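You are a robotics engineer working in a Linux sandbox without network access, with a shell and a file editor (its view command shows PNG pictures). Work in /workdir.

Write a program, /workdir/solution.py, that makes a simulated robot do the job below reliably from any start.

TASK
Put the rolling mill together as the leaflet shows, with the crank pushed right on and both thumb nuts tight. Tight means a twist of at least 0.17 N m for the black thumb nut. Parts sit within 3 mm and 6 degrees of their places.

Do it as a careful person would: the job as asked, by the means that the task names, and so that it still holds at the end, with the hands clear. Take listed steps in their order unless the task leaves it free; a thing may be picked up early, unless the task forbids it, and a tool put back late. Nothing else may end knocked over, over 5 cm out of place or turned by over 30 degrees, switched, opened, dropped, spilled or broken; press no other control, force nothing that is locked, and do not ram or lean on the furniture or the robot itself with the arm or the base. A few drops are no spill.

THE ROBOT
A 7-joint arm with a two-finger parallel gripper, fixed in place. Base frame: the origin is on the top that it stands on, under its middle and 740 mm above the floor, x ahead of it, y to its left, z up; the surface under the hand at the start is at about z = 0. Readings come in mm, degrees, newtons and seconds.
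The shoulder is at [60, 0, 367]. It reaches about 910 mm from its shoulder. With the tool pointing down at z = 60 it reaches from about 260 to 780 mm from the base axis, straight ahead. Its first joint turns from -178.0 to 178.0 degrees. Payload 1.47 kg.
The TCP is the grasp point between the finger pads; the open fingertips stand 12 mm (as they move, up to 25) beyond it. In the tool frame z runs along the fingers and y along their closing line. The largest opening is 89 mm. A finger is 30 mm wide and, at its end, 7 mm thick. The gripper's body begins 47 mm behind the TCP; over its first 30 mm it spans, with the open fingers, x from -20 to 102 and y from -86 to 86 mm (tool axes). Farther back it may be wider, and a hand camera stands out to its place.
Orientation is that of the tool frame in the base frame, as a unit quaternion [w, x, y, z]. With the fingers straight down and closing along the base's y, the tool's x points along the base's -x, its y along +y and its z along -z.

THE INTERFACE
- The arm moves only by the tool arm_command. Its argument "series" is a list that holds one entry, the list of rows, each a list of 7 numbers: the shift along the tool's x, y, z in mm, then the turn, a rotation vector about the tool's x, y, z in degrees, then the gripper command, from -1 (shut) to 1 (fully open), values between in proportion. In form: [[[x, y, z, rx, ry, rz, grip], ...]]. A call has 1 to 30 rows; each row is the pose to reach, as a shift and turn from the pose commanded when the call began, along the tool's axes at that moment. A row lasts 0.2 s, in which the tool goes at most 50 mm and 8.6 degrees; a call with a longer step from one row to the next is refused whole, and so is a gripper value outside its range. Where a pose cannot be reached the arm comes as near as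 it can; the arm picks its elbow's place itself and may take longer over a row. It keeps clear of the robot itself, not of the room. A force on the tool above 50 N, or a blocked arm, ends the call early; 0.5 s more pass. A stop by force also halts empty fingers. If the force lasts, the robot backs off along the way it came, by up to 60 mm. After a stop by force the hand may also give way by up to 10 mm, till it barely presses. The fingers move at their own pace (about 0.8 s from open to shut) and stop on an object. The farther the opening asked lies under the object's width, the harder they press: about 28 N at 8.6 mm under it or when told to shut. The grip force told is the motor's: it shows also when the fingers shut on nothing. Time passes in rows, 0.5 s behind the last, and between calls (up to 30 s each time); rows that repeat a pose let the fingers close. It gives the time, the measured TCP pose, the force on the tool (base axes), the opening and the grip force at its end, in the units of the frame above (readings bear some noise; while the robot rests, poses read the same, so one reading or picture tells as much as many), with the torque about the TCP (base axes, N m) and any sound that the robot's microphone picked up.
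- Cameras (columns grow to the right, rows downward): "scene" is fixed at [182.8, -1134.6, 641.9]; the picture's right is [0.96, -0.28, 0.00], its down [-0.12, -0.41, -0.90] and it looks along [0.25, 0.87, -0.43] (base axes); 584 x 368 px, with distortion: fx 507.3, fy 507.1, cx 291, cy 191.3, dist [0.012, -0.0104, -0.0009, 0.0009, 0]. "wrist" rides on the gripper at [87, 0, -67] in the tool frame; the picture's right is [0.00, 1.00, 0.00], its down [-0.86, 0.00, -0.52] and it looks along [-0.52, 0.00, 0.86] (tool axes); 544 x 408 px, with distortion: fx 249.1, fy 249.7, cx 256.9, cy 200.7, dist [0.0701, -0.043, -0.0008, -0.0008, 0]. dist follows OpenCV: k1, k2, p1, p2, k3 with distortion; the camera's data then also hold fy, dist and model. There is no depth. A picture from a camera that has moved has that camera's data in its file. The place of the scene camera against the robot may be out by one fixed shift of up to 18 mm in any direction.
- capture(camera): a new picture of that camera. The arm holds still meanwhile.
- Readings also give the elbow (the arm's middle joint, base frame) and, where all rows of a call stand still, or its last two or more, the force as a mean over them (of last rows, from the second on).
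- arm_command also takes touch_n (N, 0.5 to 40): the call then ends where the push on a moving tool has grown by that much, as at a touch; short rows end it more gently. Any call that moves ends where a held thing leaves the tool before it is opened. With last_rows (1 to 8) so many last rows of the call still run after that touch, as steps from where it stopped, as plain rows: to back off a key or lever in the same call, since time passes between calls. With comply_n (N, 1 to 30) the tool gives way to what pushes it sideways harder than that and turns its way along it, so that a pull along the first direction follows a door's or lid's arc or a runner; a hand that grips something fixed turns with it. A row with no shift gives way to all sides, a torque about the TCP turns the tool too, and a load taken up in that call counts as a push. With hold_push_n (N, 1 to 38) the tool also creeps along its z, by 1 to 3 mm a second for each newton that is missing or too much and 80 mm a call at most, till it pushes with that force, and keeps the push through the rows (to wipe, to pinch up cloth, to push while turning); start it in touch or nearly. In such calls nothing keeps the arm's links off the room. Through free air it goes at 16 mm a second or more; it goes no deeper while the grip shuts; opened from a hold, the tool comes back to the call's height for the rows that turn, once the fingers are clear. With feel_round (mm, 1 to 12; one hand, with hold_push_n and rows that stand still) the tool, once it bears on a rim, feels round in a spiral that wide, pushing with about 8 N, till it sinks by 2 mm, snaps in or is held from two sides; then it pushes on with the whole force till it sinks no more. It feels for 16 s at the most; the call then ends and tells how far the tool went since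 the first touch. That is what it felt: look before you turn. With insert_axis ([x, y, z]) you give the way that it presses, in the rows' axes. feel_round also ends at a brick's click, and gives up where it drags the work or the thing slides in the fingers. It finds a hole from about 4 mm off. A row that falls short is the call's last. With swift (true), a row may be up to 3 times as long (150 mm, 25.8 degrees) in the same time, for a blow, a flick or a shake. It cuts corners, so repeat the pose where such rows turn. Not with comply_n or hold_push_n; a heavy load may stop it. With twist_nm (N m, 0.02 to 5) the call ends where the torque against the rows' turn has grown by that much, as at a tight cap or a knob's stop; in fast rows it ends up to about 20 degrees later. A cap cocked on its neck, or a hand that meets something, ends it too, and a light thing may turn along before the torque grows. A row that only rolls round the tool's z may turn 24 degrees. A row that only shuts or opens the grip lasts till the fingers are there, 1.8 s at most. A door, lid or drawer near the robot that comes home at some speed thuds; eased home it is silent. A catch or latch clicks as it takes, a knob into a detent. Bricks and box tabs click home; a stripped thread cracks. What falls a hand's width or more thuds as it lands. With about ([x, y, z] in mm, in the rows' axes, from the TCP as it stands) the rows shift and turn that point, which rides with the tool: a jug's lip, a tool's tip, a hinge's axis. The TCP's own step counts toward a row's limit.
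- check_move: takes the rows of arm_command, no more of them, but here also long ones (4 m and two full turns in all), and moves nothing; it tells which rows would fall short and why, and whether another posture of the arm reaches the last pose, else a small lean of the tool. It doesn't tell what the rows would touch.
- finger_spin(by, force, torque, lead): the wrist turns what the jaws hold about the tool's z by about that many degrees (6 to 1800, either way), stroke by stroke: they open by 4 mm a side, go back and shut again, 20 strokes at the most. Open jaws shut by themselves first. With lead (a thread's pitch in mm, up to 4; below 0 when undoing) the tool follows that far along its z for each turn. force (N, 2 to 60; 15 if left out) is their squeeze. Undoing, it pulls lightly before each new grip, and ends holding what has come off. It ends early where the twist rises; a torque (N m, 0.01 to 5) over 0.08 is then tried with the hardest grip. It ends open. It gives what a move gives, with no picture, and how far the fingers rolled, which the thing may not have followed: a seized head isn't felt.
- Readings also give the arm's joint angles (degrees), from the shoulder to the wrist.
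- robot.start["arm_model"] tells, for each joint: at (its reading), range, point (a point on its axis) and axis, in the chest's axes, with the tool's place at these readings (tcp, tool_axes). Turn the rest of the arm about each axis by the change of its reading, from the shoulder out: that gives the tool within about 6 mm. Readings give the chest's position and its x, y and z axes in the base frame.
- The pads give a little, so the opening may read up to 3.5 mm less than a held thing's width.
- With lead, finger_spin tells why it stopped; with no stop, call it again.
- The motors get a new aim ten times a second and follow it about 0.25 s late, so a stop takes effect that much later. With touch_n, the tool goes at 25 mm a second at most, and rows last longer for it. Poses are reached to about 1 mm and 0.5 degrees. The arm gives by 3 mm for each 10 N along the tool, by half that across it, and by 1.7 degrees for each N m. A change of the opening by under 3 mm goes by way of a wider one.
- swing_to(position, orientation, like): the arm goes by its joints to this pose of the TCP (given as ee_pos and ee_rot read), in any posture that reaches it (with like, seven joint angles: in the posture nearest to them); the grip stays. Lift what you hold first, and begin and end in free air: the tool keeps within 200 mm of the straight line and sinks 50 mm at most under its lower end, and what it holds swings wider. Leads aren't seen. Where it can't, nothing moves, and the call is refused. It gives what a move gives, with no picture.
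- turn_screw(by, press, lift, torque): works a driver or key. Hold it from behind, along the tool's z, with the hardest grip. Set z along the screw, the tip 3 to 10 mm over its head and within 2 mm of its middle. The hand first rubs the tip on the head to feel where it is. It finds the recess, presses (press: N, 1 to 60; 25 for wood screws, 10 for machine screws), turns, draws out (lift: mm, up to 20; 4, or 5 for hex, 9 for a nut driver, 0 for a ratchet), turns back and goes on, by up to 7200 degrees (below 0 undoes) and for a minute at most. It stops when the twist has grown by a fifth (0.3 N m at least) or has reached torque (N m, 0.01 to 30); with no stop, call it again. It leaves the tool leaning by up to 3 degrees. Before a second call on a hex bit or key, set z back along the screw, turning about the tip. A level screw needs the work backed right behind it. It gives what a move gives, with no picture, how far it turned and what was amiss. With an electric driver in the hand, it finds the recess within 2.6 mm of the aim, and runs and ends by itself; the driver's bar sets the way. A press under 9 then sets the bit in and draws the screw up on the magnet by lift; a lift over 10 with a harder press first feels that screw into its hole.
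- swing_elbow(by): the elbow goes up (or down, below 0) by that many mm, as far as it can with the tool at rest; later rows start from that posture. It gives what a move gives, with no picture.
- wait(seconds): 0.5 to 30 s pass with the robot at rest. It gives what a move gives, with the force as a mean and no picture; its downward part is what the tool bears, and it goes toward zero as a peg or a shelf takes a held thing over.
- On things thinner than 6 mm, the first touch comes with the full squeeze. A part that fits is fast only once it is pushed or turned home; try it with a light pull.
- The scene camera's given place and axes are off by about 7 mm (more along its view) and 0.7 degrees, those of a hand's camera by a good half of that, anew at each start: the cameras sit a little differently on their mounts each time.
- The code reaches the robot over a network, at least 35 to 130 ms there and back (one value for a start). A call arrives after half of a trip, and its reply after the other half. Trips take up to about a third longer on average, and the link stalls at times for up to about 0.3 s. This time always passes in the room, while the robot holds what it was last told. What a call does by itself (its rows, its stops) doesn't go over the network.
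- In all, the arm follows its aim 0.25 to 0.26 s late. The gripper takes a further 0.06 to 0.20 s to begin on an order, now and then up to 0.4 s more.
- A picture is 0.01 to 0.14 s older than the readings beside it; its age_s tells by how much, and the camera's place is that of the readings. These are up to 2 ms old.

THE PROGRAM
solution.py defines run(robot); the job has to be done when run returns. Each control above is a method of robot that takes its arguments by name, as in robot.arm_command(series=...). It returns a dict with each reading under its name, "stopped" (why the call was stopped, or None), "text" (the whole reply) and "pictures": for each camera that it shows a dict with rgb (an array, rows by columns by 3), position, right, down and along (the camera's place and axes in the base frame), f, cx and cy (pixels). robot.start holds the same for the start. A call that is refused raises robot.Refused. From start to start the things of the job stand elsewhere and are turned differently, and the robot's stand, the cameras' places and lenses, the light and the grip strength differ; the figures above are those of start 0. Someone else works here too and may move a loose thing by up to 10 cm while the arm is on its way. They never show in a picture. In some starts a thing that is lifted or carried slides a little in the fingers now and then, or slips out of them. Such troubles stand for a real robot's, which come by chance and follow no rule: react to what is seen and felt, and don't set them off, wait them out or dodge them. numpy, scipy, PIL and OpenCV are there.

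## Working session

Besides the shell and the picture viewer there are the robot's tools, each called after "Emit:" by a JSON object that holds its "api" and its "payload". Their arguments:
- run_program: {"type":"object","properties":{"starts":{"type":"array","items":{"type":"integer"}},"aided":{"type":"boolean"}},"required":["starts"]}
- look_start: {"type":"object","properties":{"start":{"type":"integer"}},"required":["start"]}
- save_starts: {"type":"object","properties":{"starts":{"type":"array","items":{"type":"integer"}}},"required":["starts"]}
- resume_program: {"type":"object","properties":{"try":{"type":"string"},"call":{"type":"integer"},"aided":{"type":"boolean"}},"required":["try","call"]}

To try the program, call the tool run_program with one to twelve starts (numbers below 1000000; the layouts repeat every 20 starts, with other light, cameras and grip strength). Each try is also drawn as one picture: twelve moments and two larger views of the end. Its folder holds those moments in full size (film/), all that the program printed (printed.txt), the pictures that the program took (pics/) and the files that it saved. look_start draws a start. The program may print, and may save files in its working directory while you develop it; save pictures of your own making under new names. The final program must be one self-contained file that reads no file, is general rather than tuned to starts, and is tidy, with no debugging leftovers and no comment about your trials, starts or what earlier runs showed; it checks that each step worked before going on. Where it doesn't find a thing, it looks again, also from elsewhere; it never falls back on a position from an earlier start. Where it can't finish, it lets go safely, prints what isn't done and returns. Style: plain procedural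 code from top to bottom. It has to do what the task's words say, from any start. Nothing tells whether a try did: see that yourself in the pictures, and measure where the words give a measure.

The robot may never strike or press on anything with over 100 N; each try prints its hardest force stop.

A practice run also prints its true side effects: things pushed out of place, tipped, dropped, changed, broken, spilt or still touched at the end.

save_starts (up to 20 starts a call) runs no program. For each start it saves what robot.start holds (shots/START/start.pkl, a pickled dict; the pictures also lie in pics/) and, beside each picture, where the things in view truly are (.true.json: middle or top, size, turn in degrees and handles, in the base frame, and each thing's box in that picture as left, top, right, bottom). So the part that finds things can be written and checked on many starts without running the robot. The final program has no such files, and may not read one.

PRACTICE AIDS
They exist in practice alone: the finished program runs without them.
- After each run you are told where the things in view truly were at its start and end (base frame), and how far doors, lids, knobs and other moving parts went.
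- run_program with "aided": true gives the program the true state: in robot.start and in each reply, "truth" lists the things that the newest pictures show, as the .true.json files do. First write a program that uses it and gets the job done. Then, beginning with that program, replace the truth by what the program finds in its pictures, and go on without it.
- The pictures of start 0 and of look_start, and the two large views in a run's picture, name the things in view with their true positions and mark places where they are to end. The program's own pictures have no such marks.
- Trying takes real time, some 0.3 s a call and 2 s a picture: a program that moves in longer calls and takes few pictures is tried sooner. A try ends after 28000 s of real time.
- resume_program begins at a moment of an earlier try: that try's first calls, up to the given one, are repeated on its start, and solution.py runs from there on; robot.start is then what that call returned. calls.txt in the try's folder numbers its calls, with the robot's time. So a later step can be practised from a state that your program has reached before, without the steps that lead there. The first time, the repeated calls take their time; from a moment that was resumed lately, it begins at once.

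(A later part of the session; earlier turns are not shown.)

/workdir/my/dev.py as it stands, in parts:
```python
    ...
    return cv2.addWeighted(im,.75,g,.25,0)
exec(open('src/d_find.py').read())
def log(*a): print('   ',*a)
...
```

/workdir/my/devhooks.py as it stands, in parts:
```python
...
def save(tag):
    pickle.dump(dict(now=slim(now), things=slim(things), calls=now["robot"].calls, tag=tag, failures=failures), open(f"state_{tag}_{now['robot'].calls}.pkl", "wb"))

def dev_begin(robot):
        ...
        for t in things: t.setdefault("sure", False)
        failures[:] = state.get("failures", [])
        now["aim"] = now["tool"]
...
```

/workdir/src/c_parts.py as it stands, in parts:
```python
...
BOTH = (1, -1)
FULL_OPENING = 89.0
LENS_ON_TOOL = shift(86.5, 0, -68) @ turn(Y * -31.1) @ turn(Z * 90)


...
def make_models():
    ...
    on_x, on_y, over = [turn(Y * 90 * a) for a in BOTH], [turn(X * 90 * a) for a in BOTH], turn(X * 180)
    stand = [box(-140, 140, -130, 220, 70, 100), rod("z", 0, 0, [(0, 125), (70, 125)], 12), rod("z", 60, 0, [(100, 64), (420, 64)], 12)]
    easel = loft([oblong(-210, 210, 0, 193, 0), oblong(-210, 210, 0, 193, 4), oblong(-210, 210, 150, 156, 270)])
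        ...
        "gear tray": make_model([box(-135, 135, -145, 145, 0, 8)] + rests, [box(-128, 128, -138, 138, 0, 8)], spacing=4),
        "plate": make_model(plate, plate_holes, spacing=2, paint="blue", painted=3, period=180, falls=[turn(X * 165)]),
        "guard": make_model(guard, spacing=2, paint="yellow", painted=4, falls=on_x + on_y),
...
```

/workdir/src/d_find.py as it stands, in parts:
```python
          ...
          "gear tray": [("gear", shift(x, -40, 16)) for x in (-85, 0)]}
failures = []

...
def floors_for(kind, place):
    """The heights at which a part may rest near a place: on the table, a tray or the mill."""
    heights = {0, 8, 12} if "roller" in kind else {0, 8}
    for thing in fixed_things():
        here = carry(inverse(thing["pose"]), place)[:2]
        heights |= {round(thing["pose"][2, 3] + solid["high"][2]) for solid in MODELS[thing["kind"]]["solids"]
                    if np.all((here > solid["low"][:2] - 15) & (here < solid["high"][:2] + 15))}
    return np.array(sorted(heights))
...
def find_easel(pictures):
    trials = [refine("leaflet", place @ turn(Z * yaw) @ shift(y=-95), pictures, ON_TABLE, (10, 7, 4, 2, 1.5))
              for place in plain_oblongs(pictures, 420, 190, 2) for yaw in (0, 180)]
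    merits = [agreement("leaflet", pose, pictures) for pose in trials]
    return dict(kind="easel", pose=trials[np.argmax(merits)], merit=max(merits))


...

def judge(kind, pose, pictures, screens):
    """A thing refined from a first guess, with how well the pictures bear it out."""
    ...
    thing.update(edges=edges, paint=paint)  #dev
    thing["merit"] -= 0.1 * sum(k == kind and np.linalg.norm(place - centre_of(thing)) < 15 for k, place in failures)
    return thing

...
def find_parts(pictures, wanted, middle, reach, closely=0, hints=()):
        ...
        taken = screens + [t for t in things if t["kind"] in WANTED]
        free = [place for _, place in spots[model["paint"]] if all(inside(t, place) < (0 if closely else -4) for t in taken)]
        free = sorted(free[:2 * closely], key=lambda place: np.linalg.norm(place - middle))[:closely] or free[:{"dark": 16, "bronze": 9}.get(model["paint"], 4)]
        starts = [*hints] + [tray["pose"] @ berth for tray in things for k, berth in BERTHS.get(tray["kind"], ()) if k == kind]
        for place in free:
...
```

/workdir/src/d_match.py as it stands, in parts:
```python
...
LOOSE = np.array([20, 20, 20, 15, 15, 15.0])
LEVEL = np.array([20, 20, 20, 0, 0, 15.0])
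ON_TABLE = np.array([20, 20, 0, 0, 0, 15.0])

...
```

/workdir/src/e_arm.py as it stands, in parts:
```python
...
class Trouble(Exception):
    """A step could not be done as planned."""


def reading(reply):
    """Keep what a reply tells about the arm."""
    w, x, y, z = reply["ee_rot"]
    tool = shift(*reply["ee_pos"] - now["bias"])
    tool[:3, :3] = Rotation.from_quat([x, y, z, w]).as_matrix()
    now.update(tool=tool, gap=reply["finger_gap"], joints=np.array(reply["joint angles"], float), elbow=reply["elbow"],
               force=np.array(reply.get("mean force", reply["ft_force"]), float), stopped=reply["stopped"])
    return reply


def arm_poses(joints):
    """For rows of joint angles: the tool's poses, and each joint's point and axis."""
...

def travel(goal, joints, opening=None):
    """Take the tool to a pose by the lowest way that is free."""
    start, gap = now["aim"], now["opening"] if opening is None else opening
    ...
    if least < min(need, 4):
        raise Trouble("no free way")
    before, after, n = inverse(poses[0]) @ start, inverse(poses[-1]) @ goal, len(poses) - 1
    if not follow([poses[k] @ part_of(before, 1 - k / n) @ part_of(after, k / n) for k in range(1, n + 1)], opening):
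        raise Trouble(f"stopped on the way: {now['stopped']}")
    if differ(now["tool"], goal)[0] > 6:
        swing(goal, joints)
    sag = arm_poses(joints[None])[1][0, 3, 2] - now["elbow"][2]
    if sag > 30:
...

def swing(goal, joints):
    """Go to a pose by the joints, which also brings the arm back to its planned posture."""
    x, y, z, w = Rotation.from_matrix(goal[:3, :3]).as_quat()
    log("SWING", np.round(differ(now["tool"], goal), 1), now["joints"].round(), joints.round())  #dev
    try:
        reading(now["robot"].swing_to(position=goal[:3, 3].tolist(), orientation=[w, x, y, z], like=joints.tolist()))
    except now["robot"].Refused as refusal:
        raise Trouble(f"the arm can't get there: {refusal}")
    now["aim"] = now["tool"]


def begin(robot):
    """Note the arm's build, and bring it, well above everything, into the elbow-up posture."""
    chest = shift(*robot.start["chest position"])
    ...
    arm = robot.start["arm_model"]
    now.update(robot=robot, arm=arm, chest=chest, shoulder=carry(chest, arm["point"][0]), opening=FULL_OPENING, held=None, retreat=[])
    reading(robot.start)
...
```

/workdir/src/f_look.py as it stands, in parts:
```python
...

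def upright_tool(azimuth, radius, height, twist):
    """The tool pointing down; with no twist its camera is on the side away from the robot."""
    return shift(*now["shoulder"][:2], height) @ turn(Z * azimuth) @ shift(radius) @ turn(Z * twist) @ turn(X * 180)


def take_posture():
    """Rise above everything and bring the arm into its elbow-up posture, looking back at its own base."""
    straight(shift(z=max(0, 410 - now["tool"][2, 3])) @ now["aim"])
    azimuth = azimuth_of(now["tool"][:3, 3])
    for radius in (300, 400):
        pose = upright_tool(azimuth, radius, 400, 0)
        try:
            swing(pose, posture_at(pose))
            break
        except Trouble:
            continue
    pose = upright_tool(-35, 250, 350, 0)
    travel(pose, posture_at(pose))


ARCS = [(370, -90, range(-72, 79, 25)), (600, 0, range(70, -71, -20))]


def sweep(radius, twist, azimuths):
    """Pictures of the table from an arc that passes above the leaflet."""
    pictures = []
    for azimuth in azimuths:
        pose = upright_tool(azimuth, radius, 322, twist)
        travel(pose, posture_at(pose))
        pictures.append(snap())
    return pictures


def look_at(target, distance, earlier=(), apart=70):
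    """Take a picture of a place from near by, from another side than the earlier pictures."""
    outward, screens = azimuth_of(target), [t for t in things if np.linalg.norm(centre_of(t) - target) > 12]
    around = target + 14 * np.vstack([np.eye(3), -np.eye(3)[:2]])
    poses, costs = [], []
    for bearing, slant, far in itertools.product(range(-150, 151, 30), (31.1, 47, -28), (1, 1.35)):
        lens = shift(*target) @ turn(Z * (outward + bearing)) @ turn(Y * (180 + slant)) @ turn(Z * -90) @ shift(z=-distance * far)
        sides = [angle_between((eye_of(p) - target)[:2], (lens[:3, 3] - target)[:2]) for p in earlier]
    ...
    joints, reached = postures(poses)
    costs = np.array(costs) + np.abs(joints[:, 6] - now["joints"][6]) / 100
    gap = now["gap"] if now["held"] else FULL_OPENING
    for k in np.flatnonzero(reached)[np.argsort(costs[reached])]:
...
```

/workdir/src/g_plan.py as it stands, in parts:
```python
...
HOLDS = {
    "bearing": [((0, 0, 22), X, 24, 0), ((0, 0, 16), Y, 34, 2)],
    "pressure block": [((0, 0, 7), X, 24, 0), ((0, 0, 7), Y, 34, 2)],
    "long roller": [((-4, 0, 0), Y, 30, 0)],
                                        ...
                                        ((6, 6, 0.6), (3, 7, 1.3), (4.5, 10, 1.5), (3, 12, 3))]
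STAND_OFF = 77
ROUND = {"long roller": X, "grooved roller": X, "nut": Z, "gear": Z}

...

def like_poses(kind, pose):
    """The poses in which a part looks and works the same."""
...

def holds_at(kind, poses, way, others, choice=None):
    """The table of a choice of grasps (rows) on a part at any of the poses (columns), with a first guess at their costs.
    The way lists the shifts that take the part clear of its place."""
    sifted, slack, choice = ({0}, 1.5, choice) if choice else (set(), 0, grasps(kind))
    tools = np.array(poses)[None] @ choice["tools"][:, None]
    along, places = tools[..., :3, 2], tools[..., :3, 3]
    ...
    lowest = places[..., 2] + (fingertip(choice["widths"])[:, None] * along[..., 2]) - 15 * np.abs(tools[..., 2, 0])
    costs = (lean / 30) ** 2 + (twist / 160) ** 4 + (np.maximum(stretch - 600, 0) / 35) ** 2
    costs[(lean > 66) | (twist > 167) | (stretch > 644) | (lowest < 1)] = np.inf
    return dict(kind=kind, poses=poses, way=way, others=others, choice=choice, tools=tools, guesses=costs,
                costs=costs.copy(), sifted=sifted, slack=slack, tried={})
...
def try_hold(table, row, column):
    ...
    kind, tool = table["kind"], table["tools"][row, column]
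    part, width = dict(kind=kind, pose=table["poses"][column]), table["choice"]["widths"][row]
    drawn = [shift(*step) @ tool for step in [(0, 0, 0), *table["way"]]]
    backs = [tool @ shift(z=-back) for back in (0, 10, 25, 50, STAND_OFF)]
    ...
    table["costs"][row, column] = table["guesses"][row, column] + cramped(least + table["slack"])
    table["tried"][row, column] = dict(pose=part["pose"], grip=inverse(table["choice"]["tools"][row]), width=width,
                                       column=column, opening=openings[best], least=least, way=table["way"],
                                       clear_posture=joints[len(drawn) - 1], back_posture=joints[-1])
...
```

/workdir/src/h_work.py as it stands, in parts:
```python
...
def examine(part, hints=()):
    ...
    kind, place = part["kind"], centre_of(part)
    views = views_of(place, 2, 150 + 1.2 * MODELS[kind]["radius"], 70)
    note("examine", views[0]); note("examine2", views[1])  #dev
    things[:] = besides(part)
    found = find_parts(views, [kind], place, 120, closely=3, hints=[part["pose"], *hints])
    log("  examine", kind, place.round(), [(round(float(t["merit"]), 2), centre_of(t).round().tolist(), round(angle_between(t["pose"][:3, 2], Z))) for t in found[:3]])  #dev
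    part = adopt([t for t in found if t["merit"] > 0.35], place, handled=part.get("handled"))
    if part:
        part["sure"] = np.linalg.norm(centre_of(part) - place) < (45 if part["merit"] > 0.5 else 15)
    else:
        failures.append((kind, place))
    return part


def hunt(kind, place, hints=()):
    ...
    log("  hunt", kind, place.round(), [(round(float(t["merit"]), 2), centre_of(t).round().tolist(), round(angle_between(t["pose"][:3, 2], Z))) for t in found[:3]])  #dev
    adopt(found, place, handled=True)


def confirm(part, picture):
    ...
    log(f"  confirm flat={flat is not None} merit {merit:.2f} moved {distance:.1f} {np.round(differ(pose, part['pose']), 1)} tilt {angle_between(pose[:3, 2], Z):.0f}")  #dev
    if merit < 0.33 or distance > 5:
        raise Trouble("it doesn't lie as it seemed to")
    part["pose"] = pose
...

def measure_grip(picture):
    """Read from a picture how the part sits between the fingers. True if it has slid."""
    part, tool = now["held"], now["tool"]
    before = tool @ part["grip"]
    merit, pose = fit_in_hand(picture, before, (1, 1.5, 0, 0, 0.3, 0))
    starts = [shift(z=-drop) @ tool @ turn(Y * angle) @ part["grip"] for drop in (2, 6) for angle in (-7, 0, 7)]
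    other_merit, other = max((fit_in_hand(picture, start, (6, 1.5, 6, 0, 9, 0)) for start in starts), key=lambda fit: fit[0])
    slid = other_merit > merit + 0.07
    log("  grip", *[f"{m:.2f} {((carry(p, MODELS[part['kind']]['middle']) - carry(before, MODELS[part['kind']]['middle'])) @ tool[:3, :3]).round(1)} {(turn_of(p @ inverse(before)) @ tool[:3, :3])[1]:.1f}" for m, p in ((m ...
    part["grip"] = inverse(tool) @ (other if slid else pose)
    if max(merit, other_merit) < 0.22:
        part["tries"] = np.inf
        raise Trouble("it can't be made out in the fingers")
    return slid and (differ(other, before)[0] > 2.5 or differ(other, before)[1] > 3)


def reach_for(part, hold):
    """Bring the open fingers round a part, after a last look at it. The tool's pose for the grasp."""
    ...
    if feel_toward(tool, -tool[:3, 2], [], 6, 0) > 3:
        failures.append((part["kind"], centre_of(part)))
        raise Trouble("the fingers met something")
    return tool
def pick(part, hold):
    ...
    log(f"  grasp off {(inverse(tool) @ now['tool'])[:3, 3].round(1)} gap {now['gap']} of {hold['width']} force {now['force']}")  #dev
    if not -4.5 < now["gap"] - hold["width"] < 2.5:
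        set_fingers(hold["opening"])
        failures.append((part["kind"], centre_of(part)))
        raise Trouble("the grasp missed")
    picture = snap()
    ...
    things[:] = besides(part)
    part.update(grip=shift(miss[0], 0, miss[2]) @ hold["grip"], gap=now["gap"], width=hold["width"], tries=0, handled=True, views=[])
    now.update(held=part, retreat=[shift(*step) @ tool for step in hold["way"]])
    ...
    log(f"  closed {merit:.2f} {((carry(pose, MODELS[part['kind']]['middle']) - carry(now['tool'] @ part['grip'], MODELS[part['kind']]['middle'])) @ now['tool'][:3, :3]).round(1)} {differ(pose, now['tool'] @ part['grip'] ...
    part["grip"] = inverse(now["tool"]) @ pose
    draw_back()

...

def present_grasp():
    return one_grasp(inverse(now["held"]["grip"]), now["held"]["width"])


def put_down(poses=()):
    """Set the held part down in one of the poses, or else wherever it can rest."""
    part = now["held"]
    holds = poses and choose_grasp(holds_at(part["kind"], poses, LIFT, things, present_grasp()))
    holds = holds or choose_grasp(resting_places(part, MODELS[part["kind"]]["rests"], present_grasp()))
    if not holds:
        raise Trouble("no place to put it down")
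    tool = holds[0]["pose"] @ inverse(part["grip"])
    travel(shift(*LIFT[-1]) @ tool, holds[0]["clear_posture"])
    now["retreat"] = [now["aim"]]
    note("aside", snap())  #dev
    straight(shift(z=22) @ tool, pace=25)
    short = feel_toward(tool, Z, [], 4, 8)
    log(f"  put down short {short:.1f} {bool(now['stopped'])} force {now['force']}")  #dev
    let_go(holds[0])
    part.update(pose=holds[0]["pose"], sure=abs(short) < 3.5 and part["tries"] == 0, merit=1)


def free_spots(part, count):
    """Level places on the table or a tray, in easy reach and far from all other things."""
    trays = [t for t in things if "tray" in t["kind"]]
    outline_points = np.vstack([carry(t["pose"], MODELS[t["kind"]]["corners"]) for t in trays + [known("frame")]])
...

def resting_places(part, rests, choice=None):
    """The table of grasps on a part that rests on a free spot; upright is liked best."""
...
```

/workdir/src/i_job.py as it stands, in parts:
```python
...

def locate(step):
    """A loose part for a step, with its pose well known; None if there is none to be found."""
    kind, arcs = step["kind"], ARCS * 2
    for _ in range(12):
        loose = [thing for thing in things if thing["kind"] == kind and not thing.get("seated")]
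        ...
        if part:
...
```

```bash
cd /workdir && python my/tj.py runs/022_start8 300 336 | grep -v "rows=1 "; for s in 1 2 7; do python my/tj.py runs/022_start$s 1 999 | awk -F'[][]' '{split($2,a,","); if (a[3]>55||a[3]<-55) print}' | head -8; done
```

```text
300 arm_comma rows=3 563.3 az 30 r 755 z 56 [50, 70, -24, 69, -37, 23, 88] el 420 
301 arm_comma rows=14 566.6 az 29 r 765 z 39 [47, 75, -23, 63, -35, 24, 86] el 396 
304 arm_comma rows=4 570.5 az 32 r 732 z 96 [56, 63, -25, 75, -36, 30, 90] el 462 
305 arm_comma rows=20 575.3 az 28 r 757 z 107 [30, 68, -9, 51, 22, 49, 136] el 430 
307 arm_comma rows=21 580.3 az 29 r 728 z 187 [23, 52, 11, 68, -10, 49, 8] el 506 
308 arm_comma rows=19 584.6 az 31 r 729 z 190 [15, 56, 31, 66, -41, 55, -119] el 493 
309 arm_comma rows=3 585.9 az 31 r 756 z 105 [20, 71, 28, 50, -44, 54, -128] el 418 
311 arm_comma rows=3 590.0 az 34 r 698 z 181 [15, 50, 31, 78, -43, 51, -120] el 525 
313 arm_comma rows=16 594.0 az 21 r 738 z 174 [-18, 77, 53, 60, 10, 52, -97] el 403 
314 swing_elb rows=0 595.2 az 21 r 738 z 172 [-8, 69, 30, 58, 37, 58, -108] el 433 
316 arm_comma rows=5 597.1 az 24 r 688 z 171 [-22, 56, 54, 99, 77, 6, -135] el 504 
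317 swing_elb rows=0 598.5 az 24 r 688 z 172 [3, 42, 18, 99, 99, 28, -137] el 550 
319 arm_comma rows=11 601.6 az 29 r 669 z 170 [-7, 61, 52, 114, 24, -48, -57] el 482 
320 swing_elb rows=0 603.0 az 29 r 670 z 170 [16, 47, 18, 117, 8, -42, -18] el 531 
322 arm_comma rows=11 610.5 az 24 r 717 z 136 [-28, 76, 58, 99, -11, -5, -66] el 410 
323 swing_elb rows=0 612.9 az 24 r 717 z 136 [2, 52, 21, 90, 97, 25, -137] el 510 
325 arm_comma rows=20 617.7 az 32 r 736 z 153 [41, 57, -11, 66, 0, 45, -143] el 485 
327 arm_comma rows=20 624.0 az -14 r 595 z 289 [29, 28, -49, 99, 20, 55, -56] el 611 
328 arm_comma rows=19 628.5 az -58 r 425 z 324 [44, 31, -111, 126, 30, 67, 34] el 629 
329 arm_comma rows=6 630.3 az -72 r 372 z 320 [36, 42, -121, 134, 37, 74, 58] el 603 
330 swing_elb rows=0 631.8 az -72 r 372 z 320 [84, 20, -158, 137, 8, 62, 83] el 659 
332 arm_comma rows=4 634.0 az -48 r 372 z 321 [90, 24, -142, 136, 16, 64, 76] el 648 
334 arm_comma rows=4 635.4 az -22 r 370 z 320 [105, 28, -133, 136, 22, 66, 71] el 640 
336 arm_comma rows=4 636.8 az 3 r 370 z 322 [121, 34, -126, 135, 28, 69, 66] el 629 
172 arm_comma rows=14 302.3 az 70 r 596 z 321 [29, 38, 58, 83, -32, 77, 19] el 582 
119 arm_comma rows=18 216.2 az -60 r 325 z 105 [5, 9, -59, 158, 22, 18, 0] el 653 
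213 arm_comma rows=5 354.8 az 14 r 430 z 239 [-58, -11, 56, 161, -54, -25, 42] el 660 
1 arm_comma rows=3 1.2 az -11 r 404 z 409 [-101, -50, 60, 115, 42, 94, 131] el 575 
136 arm_comma rows=10 250.6 az -37 r 264 z 104 [-87, -7, 57, 169, 22, 16, -44] el 662 
142 arm_comma rows=12 260.4 az -37 r 324 z 205 [-98, -33, 63, 154, 40, 50, -30] el 623 
150 arm_comma rows=7 274.4 az -36 r 324 z 97 [-154, -12, 125, 157, 32, 19, 127] el 647 
152 arm_comma rows=19 279.0 az -35 r 324 z 96 [-154, -12, 126, 157, 32, 18, -19] el 648 
153 arm_comma rows=16 282.8 az -35 r 324 z 96 [-158, -11, 130, 157, 29, 18, -140] el 650 
155 arm_comma rows=21 288.9 az -57 r 359 z 264 [-165, 43, 115, 142, -43, 66, 39] el 597 
156 arm_comma rows=13 292.2 az -72 r 369 z 321 [-169, 58, 117, 133, -49, 85, 132] el 544 
```

```bash
cd /workdir && cat > my/col.sh <<'EOF'
#!/bin/bash
# col.sh PATTERN runs... : matching log lines with the kind in front
p=$1; shift
for d in "$@"; do awk -v p="$p" -v d="${d##*_}" '/^ [a-z]/{k=$1} $0 ~ p {print k, d, $0}' $d/log.txt; done | sort -s -k1,1
EOF
chmod +x my/col.sh; my/col.sh "confirm" runs/022_* | awk '{printf "%s %s %s %s %s%s%s| ", substr($1,1,4),substr($4,6,1),$6,$8,$10,$11,($12=="tilt"?"":$12)} END{print ""}' | sed 's/tilt//g' | fold -w 220; my/col.sh "after merit" runs/022_* | awk '{printf "%s %s| ", substr($1,1,4),$5} END{print ""}' | fold -w 220;  my/col.sh "  closed" runs/022_* | awk '{printf "%s %s| ", substr($1,1,4),$4} END{print ""}' | fold -w 220
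```

```text
bear T 0.73 1.4 0.5]0| bear T 0.76 0.5 0.6]0| bear T 0.40 4.2 4.216.9]| bear F 0.05 1.8 1.5]22| bear T 0.77 0.9 0.9]0| bear T 0.83 0.5 0.3]0| bear T 0.81 0.8 1.4]0| bear T 0.82 0.5 0.5]0| bear T 0.78 0.6 0.8]0| bear T 0.
83 1.5 0.9]0| bear T 0.73 1.0 0.4]0| bear T 0.75 0.8 1.5]0| bear T 0.80 0.9 0.3]0| bear T 0.79 0.5 0.3]0| bear T 0.80 0.2 0.7]0| bear T 0.79 0.6 1.]| bear T 0.77 0.9 1.3]0| cran T 0.72 1.1 0.6]0| cran T 0.77 2.1 0.4]0| c
ran T 0.65 1.1 0.6]0| cran F 0.40 0.7 3.6]92| gear T 0.72 0.9 0.5]0| gear T 0.83 0.7 0.5]0| gear T 0.71 0.3 0.2]0| gear T 0.72 0.1 0.4]0| groo T 0.59 0.3 0.3]1| groo T 0.70 1.1 1.4]1| groo T 0.74 0.6 0.8]1| guar T 0.75 0
.6 0.3]0| guar T 0.91 0.9 0.5]0| guar T 0.81 0.3 0.1]0| hand T 0.74 0.5 0.5]0| hand T 0.64 0.6 0.6]0| long T 0.63 0.3 0.5]0| long T 0.72 1.0 0.5]3| long T 0.74 0.9 0.3]4| long T 0.66 0.7 0.5]7| nut T 0.81 1.1 0.8]0| nut 
T 0.86 0.6 1.]| nut T 0.82 0.7 3.7]0| nut T 0.80 0.4 1.7]0| nut T 0.81 1.5 2.3]0| plat F 0.85 0.0 0.3]0| plat F 0.88 0.3 0.2]180| plat T 0.37 2.7 3.]| plat F 0.79 0.5 0.1]180| plat T 0.39 3.1 3.5]165| plat T 0.83 0.2 0.2
]0| pres T 0.88 1.2 1.5]0| pres T 0.83 0.4 1.8]0| pres T 0.83 0.8 2.2]0| pres T 0.81 0.9 3.8]0| pres T 0.82 0.6 0.9]0| pres F 0.82 0.3 0.3]15| 
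bear 0.84| bear 0.91| bear 0.72| bear 0.71| bear 0.74| bear 0.79| bear 0.79| bear 0.88| bear 0.63| bear 0.76| bear 0.74| bear 0.87| bear 0.84| bear 0.75| bear 0.77| cran 0.72| gear 0.69| gear 0.85| gear 0.72| gear 0.69| 
groo 0.70| groo 0.68| groo 0.73| guar 0.66| guar 0.97| guar 0.94| hand 0.71| hand 0.71| long 0.71| long 0.71| long 0.75| long 0.75| nut 0.36| nut 0.83| nut 0.84| nut 0.84| plat 0.76| plat 0.82| pres 0.71| pres 0.77| pres
 0.65| pres 0.76| pres 0.73| pres 0.69| 
bear 0.54| bear 0.64| bear 0.38| bear 0.68| bear 0.75| bear 0.77| bear 0.77| bear 0.67| bear 0.76| bear 0.73| bear 0.53| bear 0.70| bear 0.79| bear 0.69| bear 0.70| bear 0.71| cran 0.49| cran 0.47| cran 0.52| gear 0.70| 
gear 0.71| gear 0.64| gear 0.66| groo 0.59| groo 0.55| groo 0.59| guar 0.78| guar 0.80| guar 0.78| hand 0.55| hand 0.42| long 0.44| long 0.58| long 0.53| long 0.51| nut 0.60| nut 0.72| nut 0.42| nut 0.56| plat 0.65| plat
 0.76| plat 0.51| plat 0.70| pres 0.63| pres 0.69| pres 0.63| pres 0.59| pres 0.66| pres 0.66| 
```

```bash
cd /workdir && export OMP_NUM_THREADS=1 OPENBLAS_NUM_THREADS=1 && cp -r src my/src_v1 && cat my/sub.py && cat > my/ed1.py <<'EOF'
exec(open('my/sub.py').read())
sub('src/d_match.py',("LEVEL = np.array([20, 20, 20, 0, 0, 15.0])\n",""))
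sub('src/c_parts.py',
 ('''period=180, falls=[turn(X * 165)]),''','''period=180, falls=[turn(X * 165), on_x[0]]),'''),
 ('''rod("z", 60, 0, [(100, 64), (420, 64)], 12)]''','''rod("z", 60, 0, [(100, 64), (420, 64)], 12),
             rod("z", -100, 165, [(100, 40), (700, 40)], 12)]'''))
sub('src/d_find.py',
 ('''    heights = {0, 8, 12} if "roller" in kind else {0, 8}
''','''    heights, margin = {0, 8, 12} if "roller" in kind else {0, 8}, 40 if kind == "plate" else 15
'''),
 ('''solid["low"][:2] - 15) & (here < solid["high"][:2] + 15))}''','''solid["low"][:2] - margin) & (here < solid["high"][:2] + margin))}'''),
 ('''    trials = [refine("leaflet", place @ turn(Z * yaw) @ shift(y=-95), pictures, ON_TABLE, (10, 7, 4, 2, 1.5))
              for place in plain_oblongs(pictures, 420, 190, 2) for yaw in (0, 180)]
    merits = [agreement("leaflet", pose, pictures) for pose in trials]
    return dict(kind="easel", pose=trials[np.argmax(merits)], merit=max(merits))
''','''    def best(starts):
        poses = [refine("leaflet", start, pictures, ON_TABLE, (10, 7, 4, 2, 1.5)) for start in starts]
        return max((dict(kind="easel", pose=pose, merit=agreement("leaflet", pose, pictures)) for pose in poses), key=merit_of)

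    easel = best(place @ turn(Z * yaw) @ shift(y=-95) for place in plain_oblongs(pictures, 420, 190, 2) for yaw in (0, 180))
    return best(easel["pose"] @ shift(x, y) for x in range(-120, 121, 20) for y in (-12, 0, 12))
'''),
 ('''def judge(kind, pose, pictures, screens):''','''def sunk(thing):
    """How deep a thing would stick in the table or a tray."""
    corners = carry(thing["pose"], MODELS[thing["kind"]]["corners"])
    floors = [8 * (inside(tray, corners * (1, 1, 0) + 4 * Z) > 2) for tray in things if "tray" in tray["kind"]]
    return max((floor - corners[:, 2]).max() for floor in [0, *floors])


def alike(a, b):
    """Whether two guesses are much the same."""
    return a["kind"] == b["kind"] and np.linalg.norm(centre_of(a) - centre_of(b)) < 15 and abs(a["pose"][2, 2] - b["pose"][2, 2]) < 0.5


def judge(kind, pose, pictures, screens):'''),
 ('''    thing["merit"] -= 0.1 * sum(k == kind and np.linalg.norm(place - centre_of(thing)) < 15 for k, place in failures)
''','''    thing["merit"] -= min(0.24, 0.08 * sum(alike(thing, doubted) for doubted in doubts)) + 0.03 * max(0, sunk(thing) - 3)
'''),
 ('failures = []','doubts = []'),
 ('''        free = [place for _, place in spots[model["paint"]] if all(inside(t, place) < (0 if closely else -4) for t in taken)]
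''','''        free = [place for _, place in spots[model["paint"]]
                if place[0] > 0 and all(inside(t, place) < (0 if closely else -4) for t in taken)]
'''))
sub('src/e_arm.py',
 ('''stopped=reply["stopped"])
''','''stopped=reply["stopped"])
    now["thuds"] += "thud" in reply["text"]
'''),
 ('''def travel(goal, joints, opening=None):
    """Take the tool to a pose by the lowest way that is free."""''','''def route(goal, joints, opening=None):
    """Take the tool to a pose by the lowest way that is free."""'''),
 ('''    if differ(now["tool"], goal)[0] > 6:
        swing(goal, joints)
''','''

def upright_tool(azimuth, radius, height, twist):
    """The tool pointing down; with no twist its camera is on the side away from the robot."""
    return shift(*now["shoulder"][:2], height) @ turn(Z * azimuth) @ shift(radius) @ turn(Z * twist) @ turn(X * 180)


def take_posture():
    """Rise above everything and swing the arm into its elbow-up posture."""
    log("POSTURE", now["joints"].round())  #dev
    if now["tool"][2, 3] > 280:
        straight(shift(z=max(0, 420 - now["tool"][2, 3])) @ now["aim"])
    else:
        joints = raised(now["aim"], posture_at(now["aim"]), 420)
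        route(arm_poses(joints[None])[0][0], joints)
    for radius in (320, 420, 520) if now["tool"][2, 3] > 370 else ():
        pose = upright_tool(np.clip(azimuth_of(now["tool"][:3, 3]) + 5, -75, 75), radius, 420, 0)
        x, y, z, w = Rotation.from_matrix(pose[:3, :3]).as_quat()
        try:
            reading(now["robot"].swing_to(position=pose[:3, 3].tolist(), orientation=[w, x, y, z], like=posture_at(pose).tolist()))
        except now["robot"].Refused:
            log("  refused", radius)  #dev
            continue
        now["aim"] = now["tool"]
        break


def travel(goal, joints, opening=None):
    """Take the tool to a pose, and keep the elbow up."""
    if abs(now["joints"][2]) > 56:
        take_posture()
    route(goal, joints, opening)
    if differ(now["tool"], goal)[0] > 6:
        log("SHORT", np.round(differ(now["tool"], goal), 1), now["joints"].round(), joints.round())  #dev
        now["aim"] = now["tool"]
        take_posture()
        route(goal, joints, opening)
    if differ(now["tool"], goal)[0] > 6:
        now["aim"] = now["tool"]
        awkward.append(goal)
        raise Trouble("the arm falls short")
'''),
 ('''def swing(goal, joints):
    """Go to a pose by the joints, which also brings the arm back to its planned posture."""
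    x, y, z, w = Rotation.from_matrix(goal[:3, :3]).as_quat()
    log("SWING", np.round(differ(now["tool"], goal), 1), now["joints"].round(), joints.round())  #dev
    try:
        reading(now["robot"].swing_to(position=goal[:3, 3].tolist(), orientation=[w, x, y, z], like=joints.tolist()))
    except now["robot"].Refused as refusal:
        raise Trouble(f"the arm can't get there: {refusal}")
    now["aim"] = now["tool"]


''',''),
 ('''"""Note the arm's build, and bring it, well above everything, into the elbow-up posture."""''','''"""Note the arm's build and where it stands."""'''),
 ('held=None, retreat=[])','held=None, retreat=[], thuds=0)'),
 ('''    """A step could not be done as planned."""
''','''    """A step could not be done as planned."""


awkward = []


def shunned(tools):
    """A cost for tool poses like those that have given trouble."""
    costs = np.zeros(tools.shape[:-2])
    for tool in awkward:
        near = np.linalg.norm(tools[..., :3, 3] - tool[:3, 3], axis=-1) < STAND_OFF + 25
        costs += 4 * (near & (np.sum(tools[..., :3, :3] * tool[:3, :3], (-2, -1)) > 2.85))
    return costs
'''),
 ('''        raise Trouble("no free way")''','''        awkward.append(goal)
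        raise Trouble("no free way")'''),
 ('''        raise Trouble(f"stopped on the way''','''        awkward.append(goal)
        raise Trouble(f"stopped on the way'''))
sub('src/f_look.py',
 ('''def upright_tool(azimuth, radius, height, twist):
    """The tool pointing down; with no twist its camera is on the side away from the robot."""
    return shift(*now["shoulder"][:2], height) @ turn(Z * azimuth) @ shift(radius) @ turn(Z * twist) @ turn(X * 180)


def take_posture():
    """Rise above everything and bring the arm into its elbow-up posture, looking back at its own base."""
    straight(shift(z=max(0, 410 - now["tool"][2, 3])) @ now["aim"])
    azimuth = azimuth_of(now["tool"][:3, 3])
    for radius in (300, 400):
        pose = upright_tool(azimuth, radius, 400, 0)
        try:
            swing(pose, posture_at(pose))
            break
        except Trouble:
            continue
    pose = upright_tool(-35, 250, 350, 0)
    travel(pose, posture_at(pose))


''',''),
 ('''    costs = np.array(costs) + np.abs(joints[:, 6] - now["joints"][6]) / 100
''','''    reached &= np.abs(joints[:, 0]) < 92
    costs = np.array(costs) + np.abs(joints[:, 6] - now["joints"][6]) / 100 + shunned(np.array(poses)) + np.maximum(joints[:, 3] - 150, 0) / 5
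'''))
sub('src/c_parts.py',("FULL_OPENING = 89.0\n","FULL_OPENING = 89.0\nSTAND_OFF = 77\n"))
sub('src/g_plan.py',
 ("STAND_OFF = 77\n",""),
 ('''    "bearing": [((0, 0, 22), X, 24, 0), ((0, 0, 16), Y, 34, 2)],
    "pressure block": [((0, 0, 7), X, 24, 0), ((0, 0, 7), Y, 34, 2)],''','''    "bearing": [((0, 0, 22), X, 24, 0), ((0, 0, 12), X, 24, 1), ((0, 0, 16), Y, 34, 2)] + [((6 * a, 0, 21), Y, 34, 2.5) for a in BOTH],
    "pressure block": [((0, 0, 7), X, 24, 0), ((0, 0, 7), Y, 34, 2), ((0, 0, 6), Z, 12, 3)],'''),
 ('''def like_poses(kind, pose):''','''def rough_grasps(part):
    """Grasps that pinch a part from any side as it lies, for when none of its faces can be met squarely."""
    skin, middles = carry(part["pose"], MODELS[part["kind"]]["skin"]), {hold[0] for hold in HOLDS[part["kind"]]}
    tools, widths, costs = [], [], []
    for middle, yaw, lean in itertools.product(middles, range(0, 360, 15), range(-60, 61, 15)):
        square = shift(*carry(part["pose"], middle)) @ turn(Z * yaw) @ turn(Y * (180 + lean))
        for deep, aside, cost in PAD_SPOTS:
            points = carry(inverse(square), skin) - (aside, 0, deep)
            points = points[(np.abs(points[:, 0]) < 15) & (np.abs(points[:, 2] + 19) < 19)]
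            low, high = (points[:, 1].min(), points[:, 1].max()) if len(points) else (0, 0)
            if 8 < high - low < 70:
                skew = angle_between(points[points[:, 1] > high - 1.5].mean(0) - points[points[:, 1] < low + 1.5].mean(0), Y)
                tools.append(inverse(part["pose"]) @ square @ shift(aside, (low + high) / 2, deep - fingertip(high - low)))
                widths.append(round(high - low))
                costs.append(cost + (skew / 12) ** 2 if skew < 40 else np.inf)
    return dict(tools=np.array(tools), widths=np.array(widths), costs=np.array(costs), rough=True)


def like_poses(kind, pose):'''),
 ('''def holds_at(kind, poses, way, others, choice=None):
    """The table of a choice of grasps (rows) on a part at any of the poses (columns), with a first guess at their costs.
    The way lists the shifts that take the part clear of its place."""
    sifted, slack, choice = ({0}, 1.5, choice) if choice else (set(), 0, grasps(kind))
''','''def holds_at(kind, poses, way, others, choice=None, fall=0):
    """The table of a choice of grasps (rows) on a part at any of the poses (columns), with a first guess at their costs.
    The way lists the shifts that take the part clear of its place. Fall is how far above it the part may be let go."""
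    choice = choice or grasps(kind)
    sifted, slack = ({0}, 1.5) if len(choice["tools"]) == 1 else (set(), 0)
'''),
 ('''    costs = (lean / 30) ** 2 + (twist / 160) ** 4 + (np.maximum(stretch - 600, 0) / 35) ** 2
    costs[(lean > 66) | (twist > 167) | (stretch > 644) | (lowest < 1)] = np.inf
''','''    floors = np.array([carry(pose, MODELS[kind]["corners"])[:, 2].min() for pose in poses]) if fall else -np.inf
    rise = np.maximum(floors + 2.5 - lowest, 0)
    tools[..., 2, 3] += rise
    costs = (lean / 30) ** 2 + (twist / 160) ** 4 + (np.maximum(stretch - 600, 0) / 35) ** 2 + rise / 3 + shunned(tools)
    costs[(lean > 66) | (twist > 167) | (stretch > 644) | (lowest + rise < 1) | (rise > fall)] = np.inf
'''),
 ('''    part, width = dict(kind=kind, pose=table["poses"][column]), table["choice"]["widths"][row]
''','''    grip, width = inverse(table["choice"]["tools"][row]), table["choice"]["widths"][row]
    part = dict(kind=kind, pose=tool @ grip)
'''),
 ('''dict(pose=part["pose"], grip=inverse(table["choice"]["tools"][row]), width=width,
                                       column=column, opening=openings[best], least=least, way=table["way"],''','''dict(pose=part["pose"], grip=grip, width=width, rough="rough" in table["choice"],
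                                       column=column, opening=openings[best], way=table["way"],'''))
EOF
python my/ed1.py
```

```text
def sub(f,*pairs):
    s=open(f).read()
    for a,b in pairs:
        assert s.count(a)==1,(f,a,s.count(a))
        s=s.replace(a,b)
    open(f,'w').write(s)
```

```bash
cd /workdir && export OMP_NUM_THREADS=1 OPENBLAS_NUM_THREADS=1 && cat > my/ed2.py <<'EOF'
exec(open('my/sub.py').read())
s=open('src/h_work.py').read()
a=s.index('def measure_grip'); b=s.index('def reach_for')
s=s[:a]+'''def measure_grip(picture):
    """Read from a picture how the part sits between the fingers, where it may have slid down."""
    part = now["held"]
    before = now["tool"] @ part["grip"]
    fits = [fit_in_hand(picture, shift(z=-drop) @ before, (0.15, 1, 0, 0, 0.2, 0)) for drop in range(11)]
    drop = np.argmax([merit - 0.05 * (k > 0) for k, (merit, _) in enumerate(fits)])
    merit, pose = fits[drop]
    log(f"  grip {merit:.2f} drop {drop}", np.round([f[0] for f in fits], 2) if drop else "", "SLID" * int(drop > 0))  #dev
    part["grip"] = inverse(now["tool"]) @ pose
    if merit < min(0.4, 0.8 * part["merit"]):
        part["tries"] = np.inf
        raise Trouble("it has turned in the fingers")


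'''+s[b:]
a=s.index('def present_grasp'); b=s.index('def free_spots')
s=s[:a]+'''def present_grasp():
    return one_grasp(inverse(now["held"]["grip"]), now["held"]["width"])


def put_down(poses=()):
    """Set the held part down in one of the poses, or else wherever it can rest."""
    part = now["held"]
    rests = MODELS[part["kind"]]["rests"] + [now["tool"] @ part["grip"]]
    holds = poses and choose_grasp(set_downs(part, poses, present_grasp()))
    holds = holds or choose_grasp(set_downs(part, resting_poses(part, rests), present_grasp()))
    if not holds:
        raise Trouble("no place to put it down")
    tool = holds[0]["pose"] @ inverse(part["grip"])
    travel(shift(*LIFT[-1]) @ tool, holds[0]["clear_posture"])
    now["retreat"] = [now["aim"]]
    note("aside", snap())  #dev
    straight(shift(z=25) @ tool, pace=25)
    short = feel_toward(tool, Z, [10, 5, 0], 4, 8)
    log(f"  put down short {short:.1f} {bool(now['stopped'])} force {now['force']} tilt {angle_between(holds[0]['pose'][:3, 2], Z):.0f}")  #dev
    let_go(holds[0])
    flat = rested(part["kind"], part["pose"])
    part.update(sure=flat is not None and flat[2, 2] > 0.99 and part["tries"] == 0, merit=1, examined=False)


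'''+s[b:]
a=s.index('def resting_places')
s=s[:a]+'''def resting_poses(part, attitudes):
    """Poses of a part on free spots, in each of the attitudes and turned every way."""
    model = MODELS[part["kind"]]
    return [shift(*spot) @ turn(Z * yaw) @ shift(*-carry(rest, model["middle"])[:2], -carry(rest, model["corners"])[:, 2].min()) @ rest
            for spot in free_spots(part, 2) for rest in attitudes for yaw in range(0, 360, 30)]


def set_downs(part, poses, choice=None):
    """The table of grasps for setting a part down in one of the poses; upright is liked best."""
    table = holds_at(part["kind"], poses, LIFT, besides(part), choice, fall=12)
    for name in ("costs", "guesses"):
        table[name] += [angle_between(pose[:3, 2], Z) / 8 for pose in poses]
    return table
'''
open('src/h_work.py','w').write(s)
sub('src/h_work.py',
 ('''    views = views_of(place, 2, 150 + 1.2 * MODELS[kind]["radius"], 70)
    note("examine", views[0]); note("examine2", views[1])  #dev
    things[:] = besides(part)
''','''    try:
        views = views_of(place, 2, 150 + 1.2 * MODELS[kind]["radius"], 70)
    finally:
        things[:] = besides(part)
    note("examine", views[0]); note("examine2", views[1])  #dev
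'''),
 ('''    part = adopt([t for t in found if t["merit"] > 0.35], place, handled=part.get("handled"))
    if part:
        part["sure"] = np.linalg.norm(centre_of(part) - place) < (45 if part["merit"] > 0.5 else 15)
    else:
        failures.append((kind, place))
    return part
''','''    new = adopt([t for t in found if t["merit"] > 0.35], place, handled=part.get("handled"), examined=True)
    if new:
        new["sure"] = np.linalg.norm(centre_of(new) - place) < (45 if new["merit"] > 0.5 else 15)
    else:
        doubts.append(part)
    return new
'''),
 ('''    if merit < 0.33 or distance > 5:
        raise''','''    if merit < (0.42 if part.get("examined") else 0.5) or distance > 5:
        doubts.extend([part] * (merit > 0.2))
        raise'''),
 ('''        failures.append((part["kind"], centre_of(part)))
        raise Trouble("the fingers met something")''','''        awkward.append(tool)
        raise Trouble("the fingers met something")'''),
 ('''    if not -4.5 < now["gap"] - hold["width"] < 2.5:
        set_fingers(hold["opening"])
        failures.append((part["kind"], centre_of(part)))
''','''    if now["gap"] < 4 or not hold["rough"] and not -4.5 < now["gap"] - hold["width"] < 2.5:
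        set_fingers(hold["opening"])
        awkward.append(tool)
        doubts.append(part)
'''),
 ('''gap=now["gap"], width=hold["width"], tries=0, handled=True, views=[])''','''gap=now["gap"], width=hold["width"], handled=True, views=[],
                tries=np.inf if hold["rough"] else 0)'''),
 ('''    part["grip"] = inverse(now["tool"]) @ pose
    draw_back()''','''    part.update(grip=inverse(now["tool"]) @ pose, merit=merit)
    draw_back()'''))
s=open('src/h_work.py').read().replace("doubts.append(part)","doubts.append(dict(part))").replace("doubts.extend([part] *","doubts.extend([dict(part)] *"); open('src/h_work.py','w').write(s)

s=open('src/i_job.py').read()
a=s.index('def locate'); b=s.index('def press')
s=s[:a]+'''def locate(step):
    """A loose part for a step, with its pose well known; None if there is none to be found."""
    kind, arcs, leads = step["kind"], ARCS * 2, []
    for _ in range(30):
        loose = [thing for thing in things if thing["kind"] == kind and not thing.get("seated")]
        part = max(loose, key=lambda part: (bool(part.get("handled")), part["sure"], part["merit"]), default=None)
        if part and part["sure"]:
            return part
        if part:
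            if not examine(part) and part["merit"] > 0.45:
                hunt(kind, centre_of(part))
        elif leads:
            things.append(leads.pop(0))
        elif arcs:
            leads = find_parts(sweep(*arcs.pop(0)), [kind], centre_of(known("frame")), 560)[:3]
            log("  leads", kind, [(round(float(t["merit"]), 2), centre_of(t).round().tolist(), round(angle_between(t["pose"][:3, 2], Z))) for t in leads])  #dev


def plan_aside(part, lift):
    """A hold that takes a part to a free spot, as upright as may be, and its pose there; or None."""
    kind, pose = part["kind"], part["pose"]
    for choice, attitudes in ((grasps(kind), MODELS[kind]["rests"] + [pose]), (rough_grasps(part), [pose])):
        poses = [pose] if "rough" in choice else like_poses(kind, pose)
        holds = choose_grasp(holds_at(kind, poses, lift, besides(part), choice), set_downs(part, resting_poses(part, attitudes), choice))
        if holds:
            return part, holds[0], [holds[1]["pose"]]


def plan_move(part, step):
    """What to pick up, by which hold, and where to put it down if no one grasp takes the part to its seat."""
    kind, others, lift = part["kind"], besides(part), LIFT
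    if distances(MODELS[kind], part["pose"][None], MODELS["frame"], known("frame")["pose"])[0] < 6 and centre_of(part)[2] > 30:
        lift = way_of(step) if differ(part["pose"], seat_of(step))[0] < step["mouth"] else [Z * 20, Z * 50, Z * (185 - centre_of(part)[2])]
    lying, seated = holds_at(kind, like_poses(kind, part["pose"]), lift, others), seats(step, others)
    direct = choose_grasp(lying, seated)
    if direct and direct[0]["cost"] < 7:
        return part, direct[0], []
    aside = set_downs(part, resting_poses(part, MODELS[kind]["rests"][:1]))
    for _ in range(12):
        second = choose_grasp(aside, seated)
        if not second or direct and direct[0]["cost"] < second[0]["cost"] + 3:
            break
        first = choose_grasp(lying, set_downs(part, like_poses(kind, second[0]["pose"])))
        if first:
            return part, first[0], [first[1]["pose"]]
        aside["costs"][:, second[0]["column"]] = aside["guesses"][:, second[0]["column"]] = np.inf
    plan = (part, direct[0], []) if direct else plan_aside(part, lift)
    neighbours = [t for t in others if t["kind"] in WANTED and not t.get("seated") and differ(t["pose"], part["pose"])[0] < 130]
    for neighbour in sorted(neighbours, key=lambda t: differ(t["pose"], part["pose"])[0]):
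        plan = plan or plan_aside(neighbour, LIFT)
    if not plan:
        save("stuck")  #dev
        part["sure"] = False
        doubts.append(dict(part))
        raise Trouble("no way to grasp it")
    return plan


'''+s[b:]
open('src/i_job.py','w').write(s)
sub('src/i_job.py',
 ('''    if measure_grip(picture):
        raise Trouble("it slid in the fingers")
''','''    measure_grip(picture)
'''),
 ('''    for _ in range(3):
        if short > 2:
            press(outward, 12, feel_round=3)
            short = (now["tool"] - goal)[:3, 3] @ outward
''','''    for _ in range(3):
        if short > 2:
            press(outward, 12, feel_round=3)
            short = (now["tool"] - goal)[:3, 3] @ outward
'''),
 ('''    let_go(hold)
    part["pose"] = seat_of(step) @ like
''','''    thuds = now["thuds"]
    let_go(hold)
    part["pose"] = seat_of(step) @ like
'''),
 ('''    part["sure"] = merit > 0.3 and sits(dict(part, pose=pose), step)
    if not part["sure"] and not examine(part) and abs(short) < 2:
        things.append(dict(part, sure=True))
''','''    quiet = thuds == now["thuds"]
    part["sure"] = quiet and merit > 0.52 and sits(dict(part, pose=pose), step)
    if not part["sure"] and not examine(part) and not hunt(kind, centre_of(part)) and quiet and abs(short) < 2:
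        things.append(dict(part, sure=True))
'''),
 ('''            hold, aside = plan_move(part, step)
            log(f" {step['kind']} aside''','''            part, hold, aside = plan_move(part, step)
            log(f" {part['kind']} {'ROUGH ' * hold['rough']}aside'''),
 ('''    take_posture()
    pictures = [snap()]
''','''    take_posture()
    pose = upright_tool(-35, 250, 350, 0)
    travel(pose, posture_at(pose))
    pictures = [snap()]
'''),
 ('''        if sum(thing["kind"] == kind for thing in things) < WANTED[kind]:''','''        if part["merit"] > 0.33 and sum(thing["kind"] == kind for thing in things) < WANTED[kind]:'''))
sub('src/h_work.py',('''    adopt(found, place, handled=True)
''','''    return adopt([t for t in found if t["merit"] > 0.33], place, handled=True)
'''))
sub('my/devhooks.py',('failures=failures','doubts=slim(doubts), awkward=awkward'),('failures[:] = state.get("failures", [])','doubts[:] = state.get("doubts", []); awkward[:] = state.get("awkward", []); now.setdefault("thuds", 0)'))
EOF
python my/ed2.py && my/build.sh $(cat my/pieces) my/devhooks.py && python my/lint.py; grep -n "failures\|resting_places" src/*.py; cat my/build.sh
```

```text
1823 solution.py
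unused local a rod
unused local pitch cog
unused local tooth cog
unused local k cog
unused local z cog
unused local b bearing_solids
unused local spots white_of
unused local line nearest_edges
unused local around best_views
unused local margin floors_for
unused local here floors_for
unused local views find_trays
unused local k paint_spots
unused local taken find_parts
unused local points room
unused local axes room
unused local grip follow
unused local times way_through
unused local before route
unused local after route
unused local before measure_grip
unused local model resting_poses
unused local attempt tighten
unused globals {'time'}
#!/bin/bash
# usage: build.sh piece...   (concatenates into solution.py)
cd /workdir; cat "$@" > solution.py; python3 -m py_compile solution.py && wc -l solution.py
```

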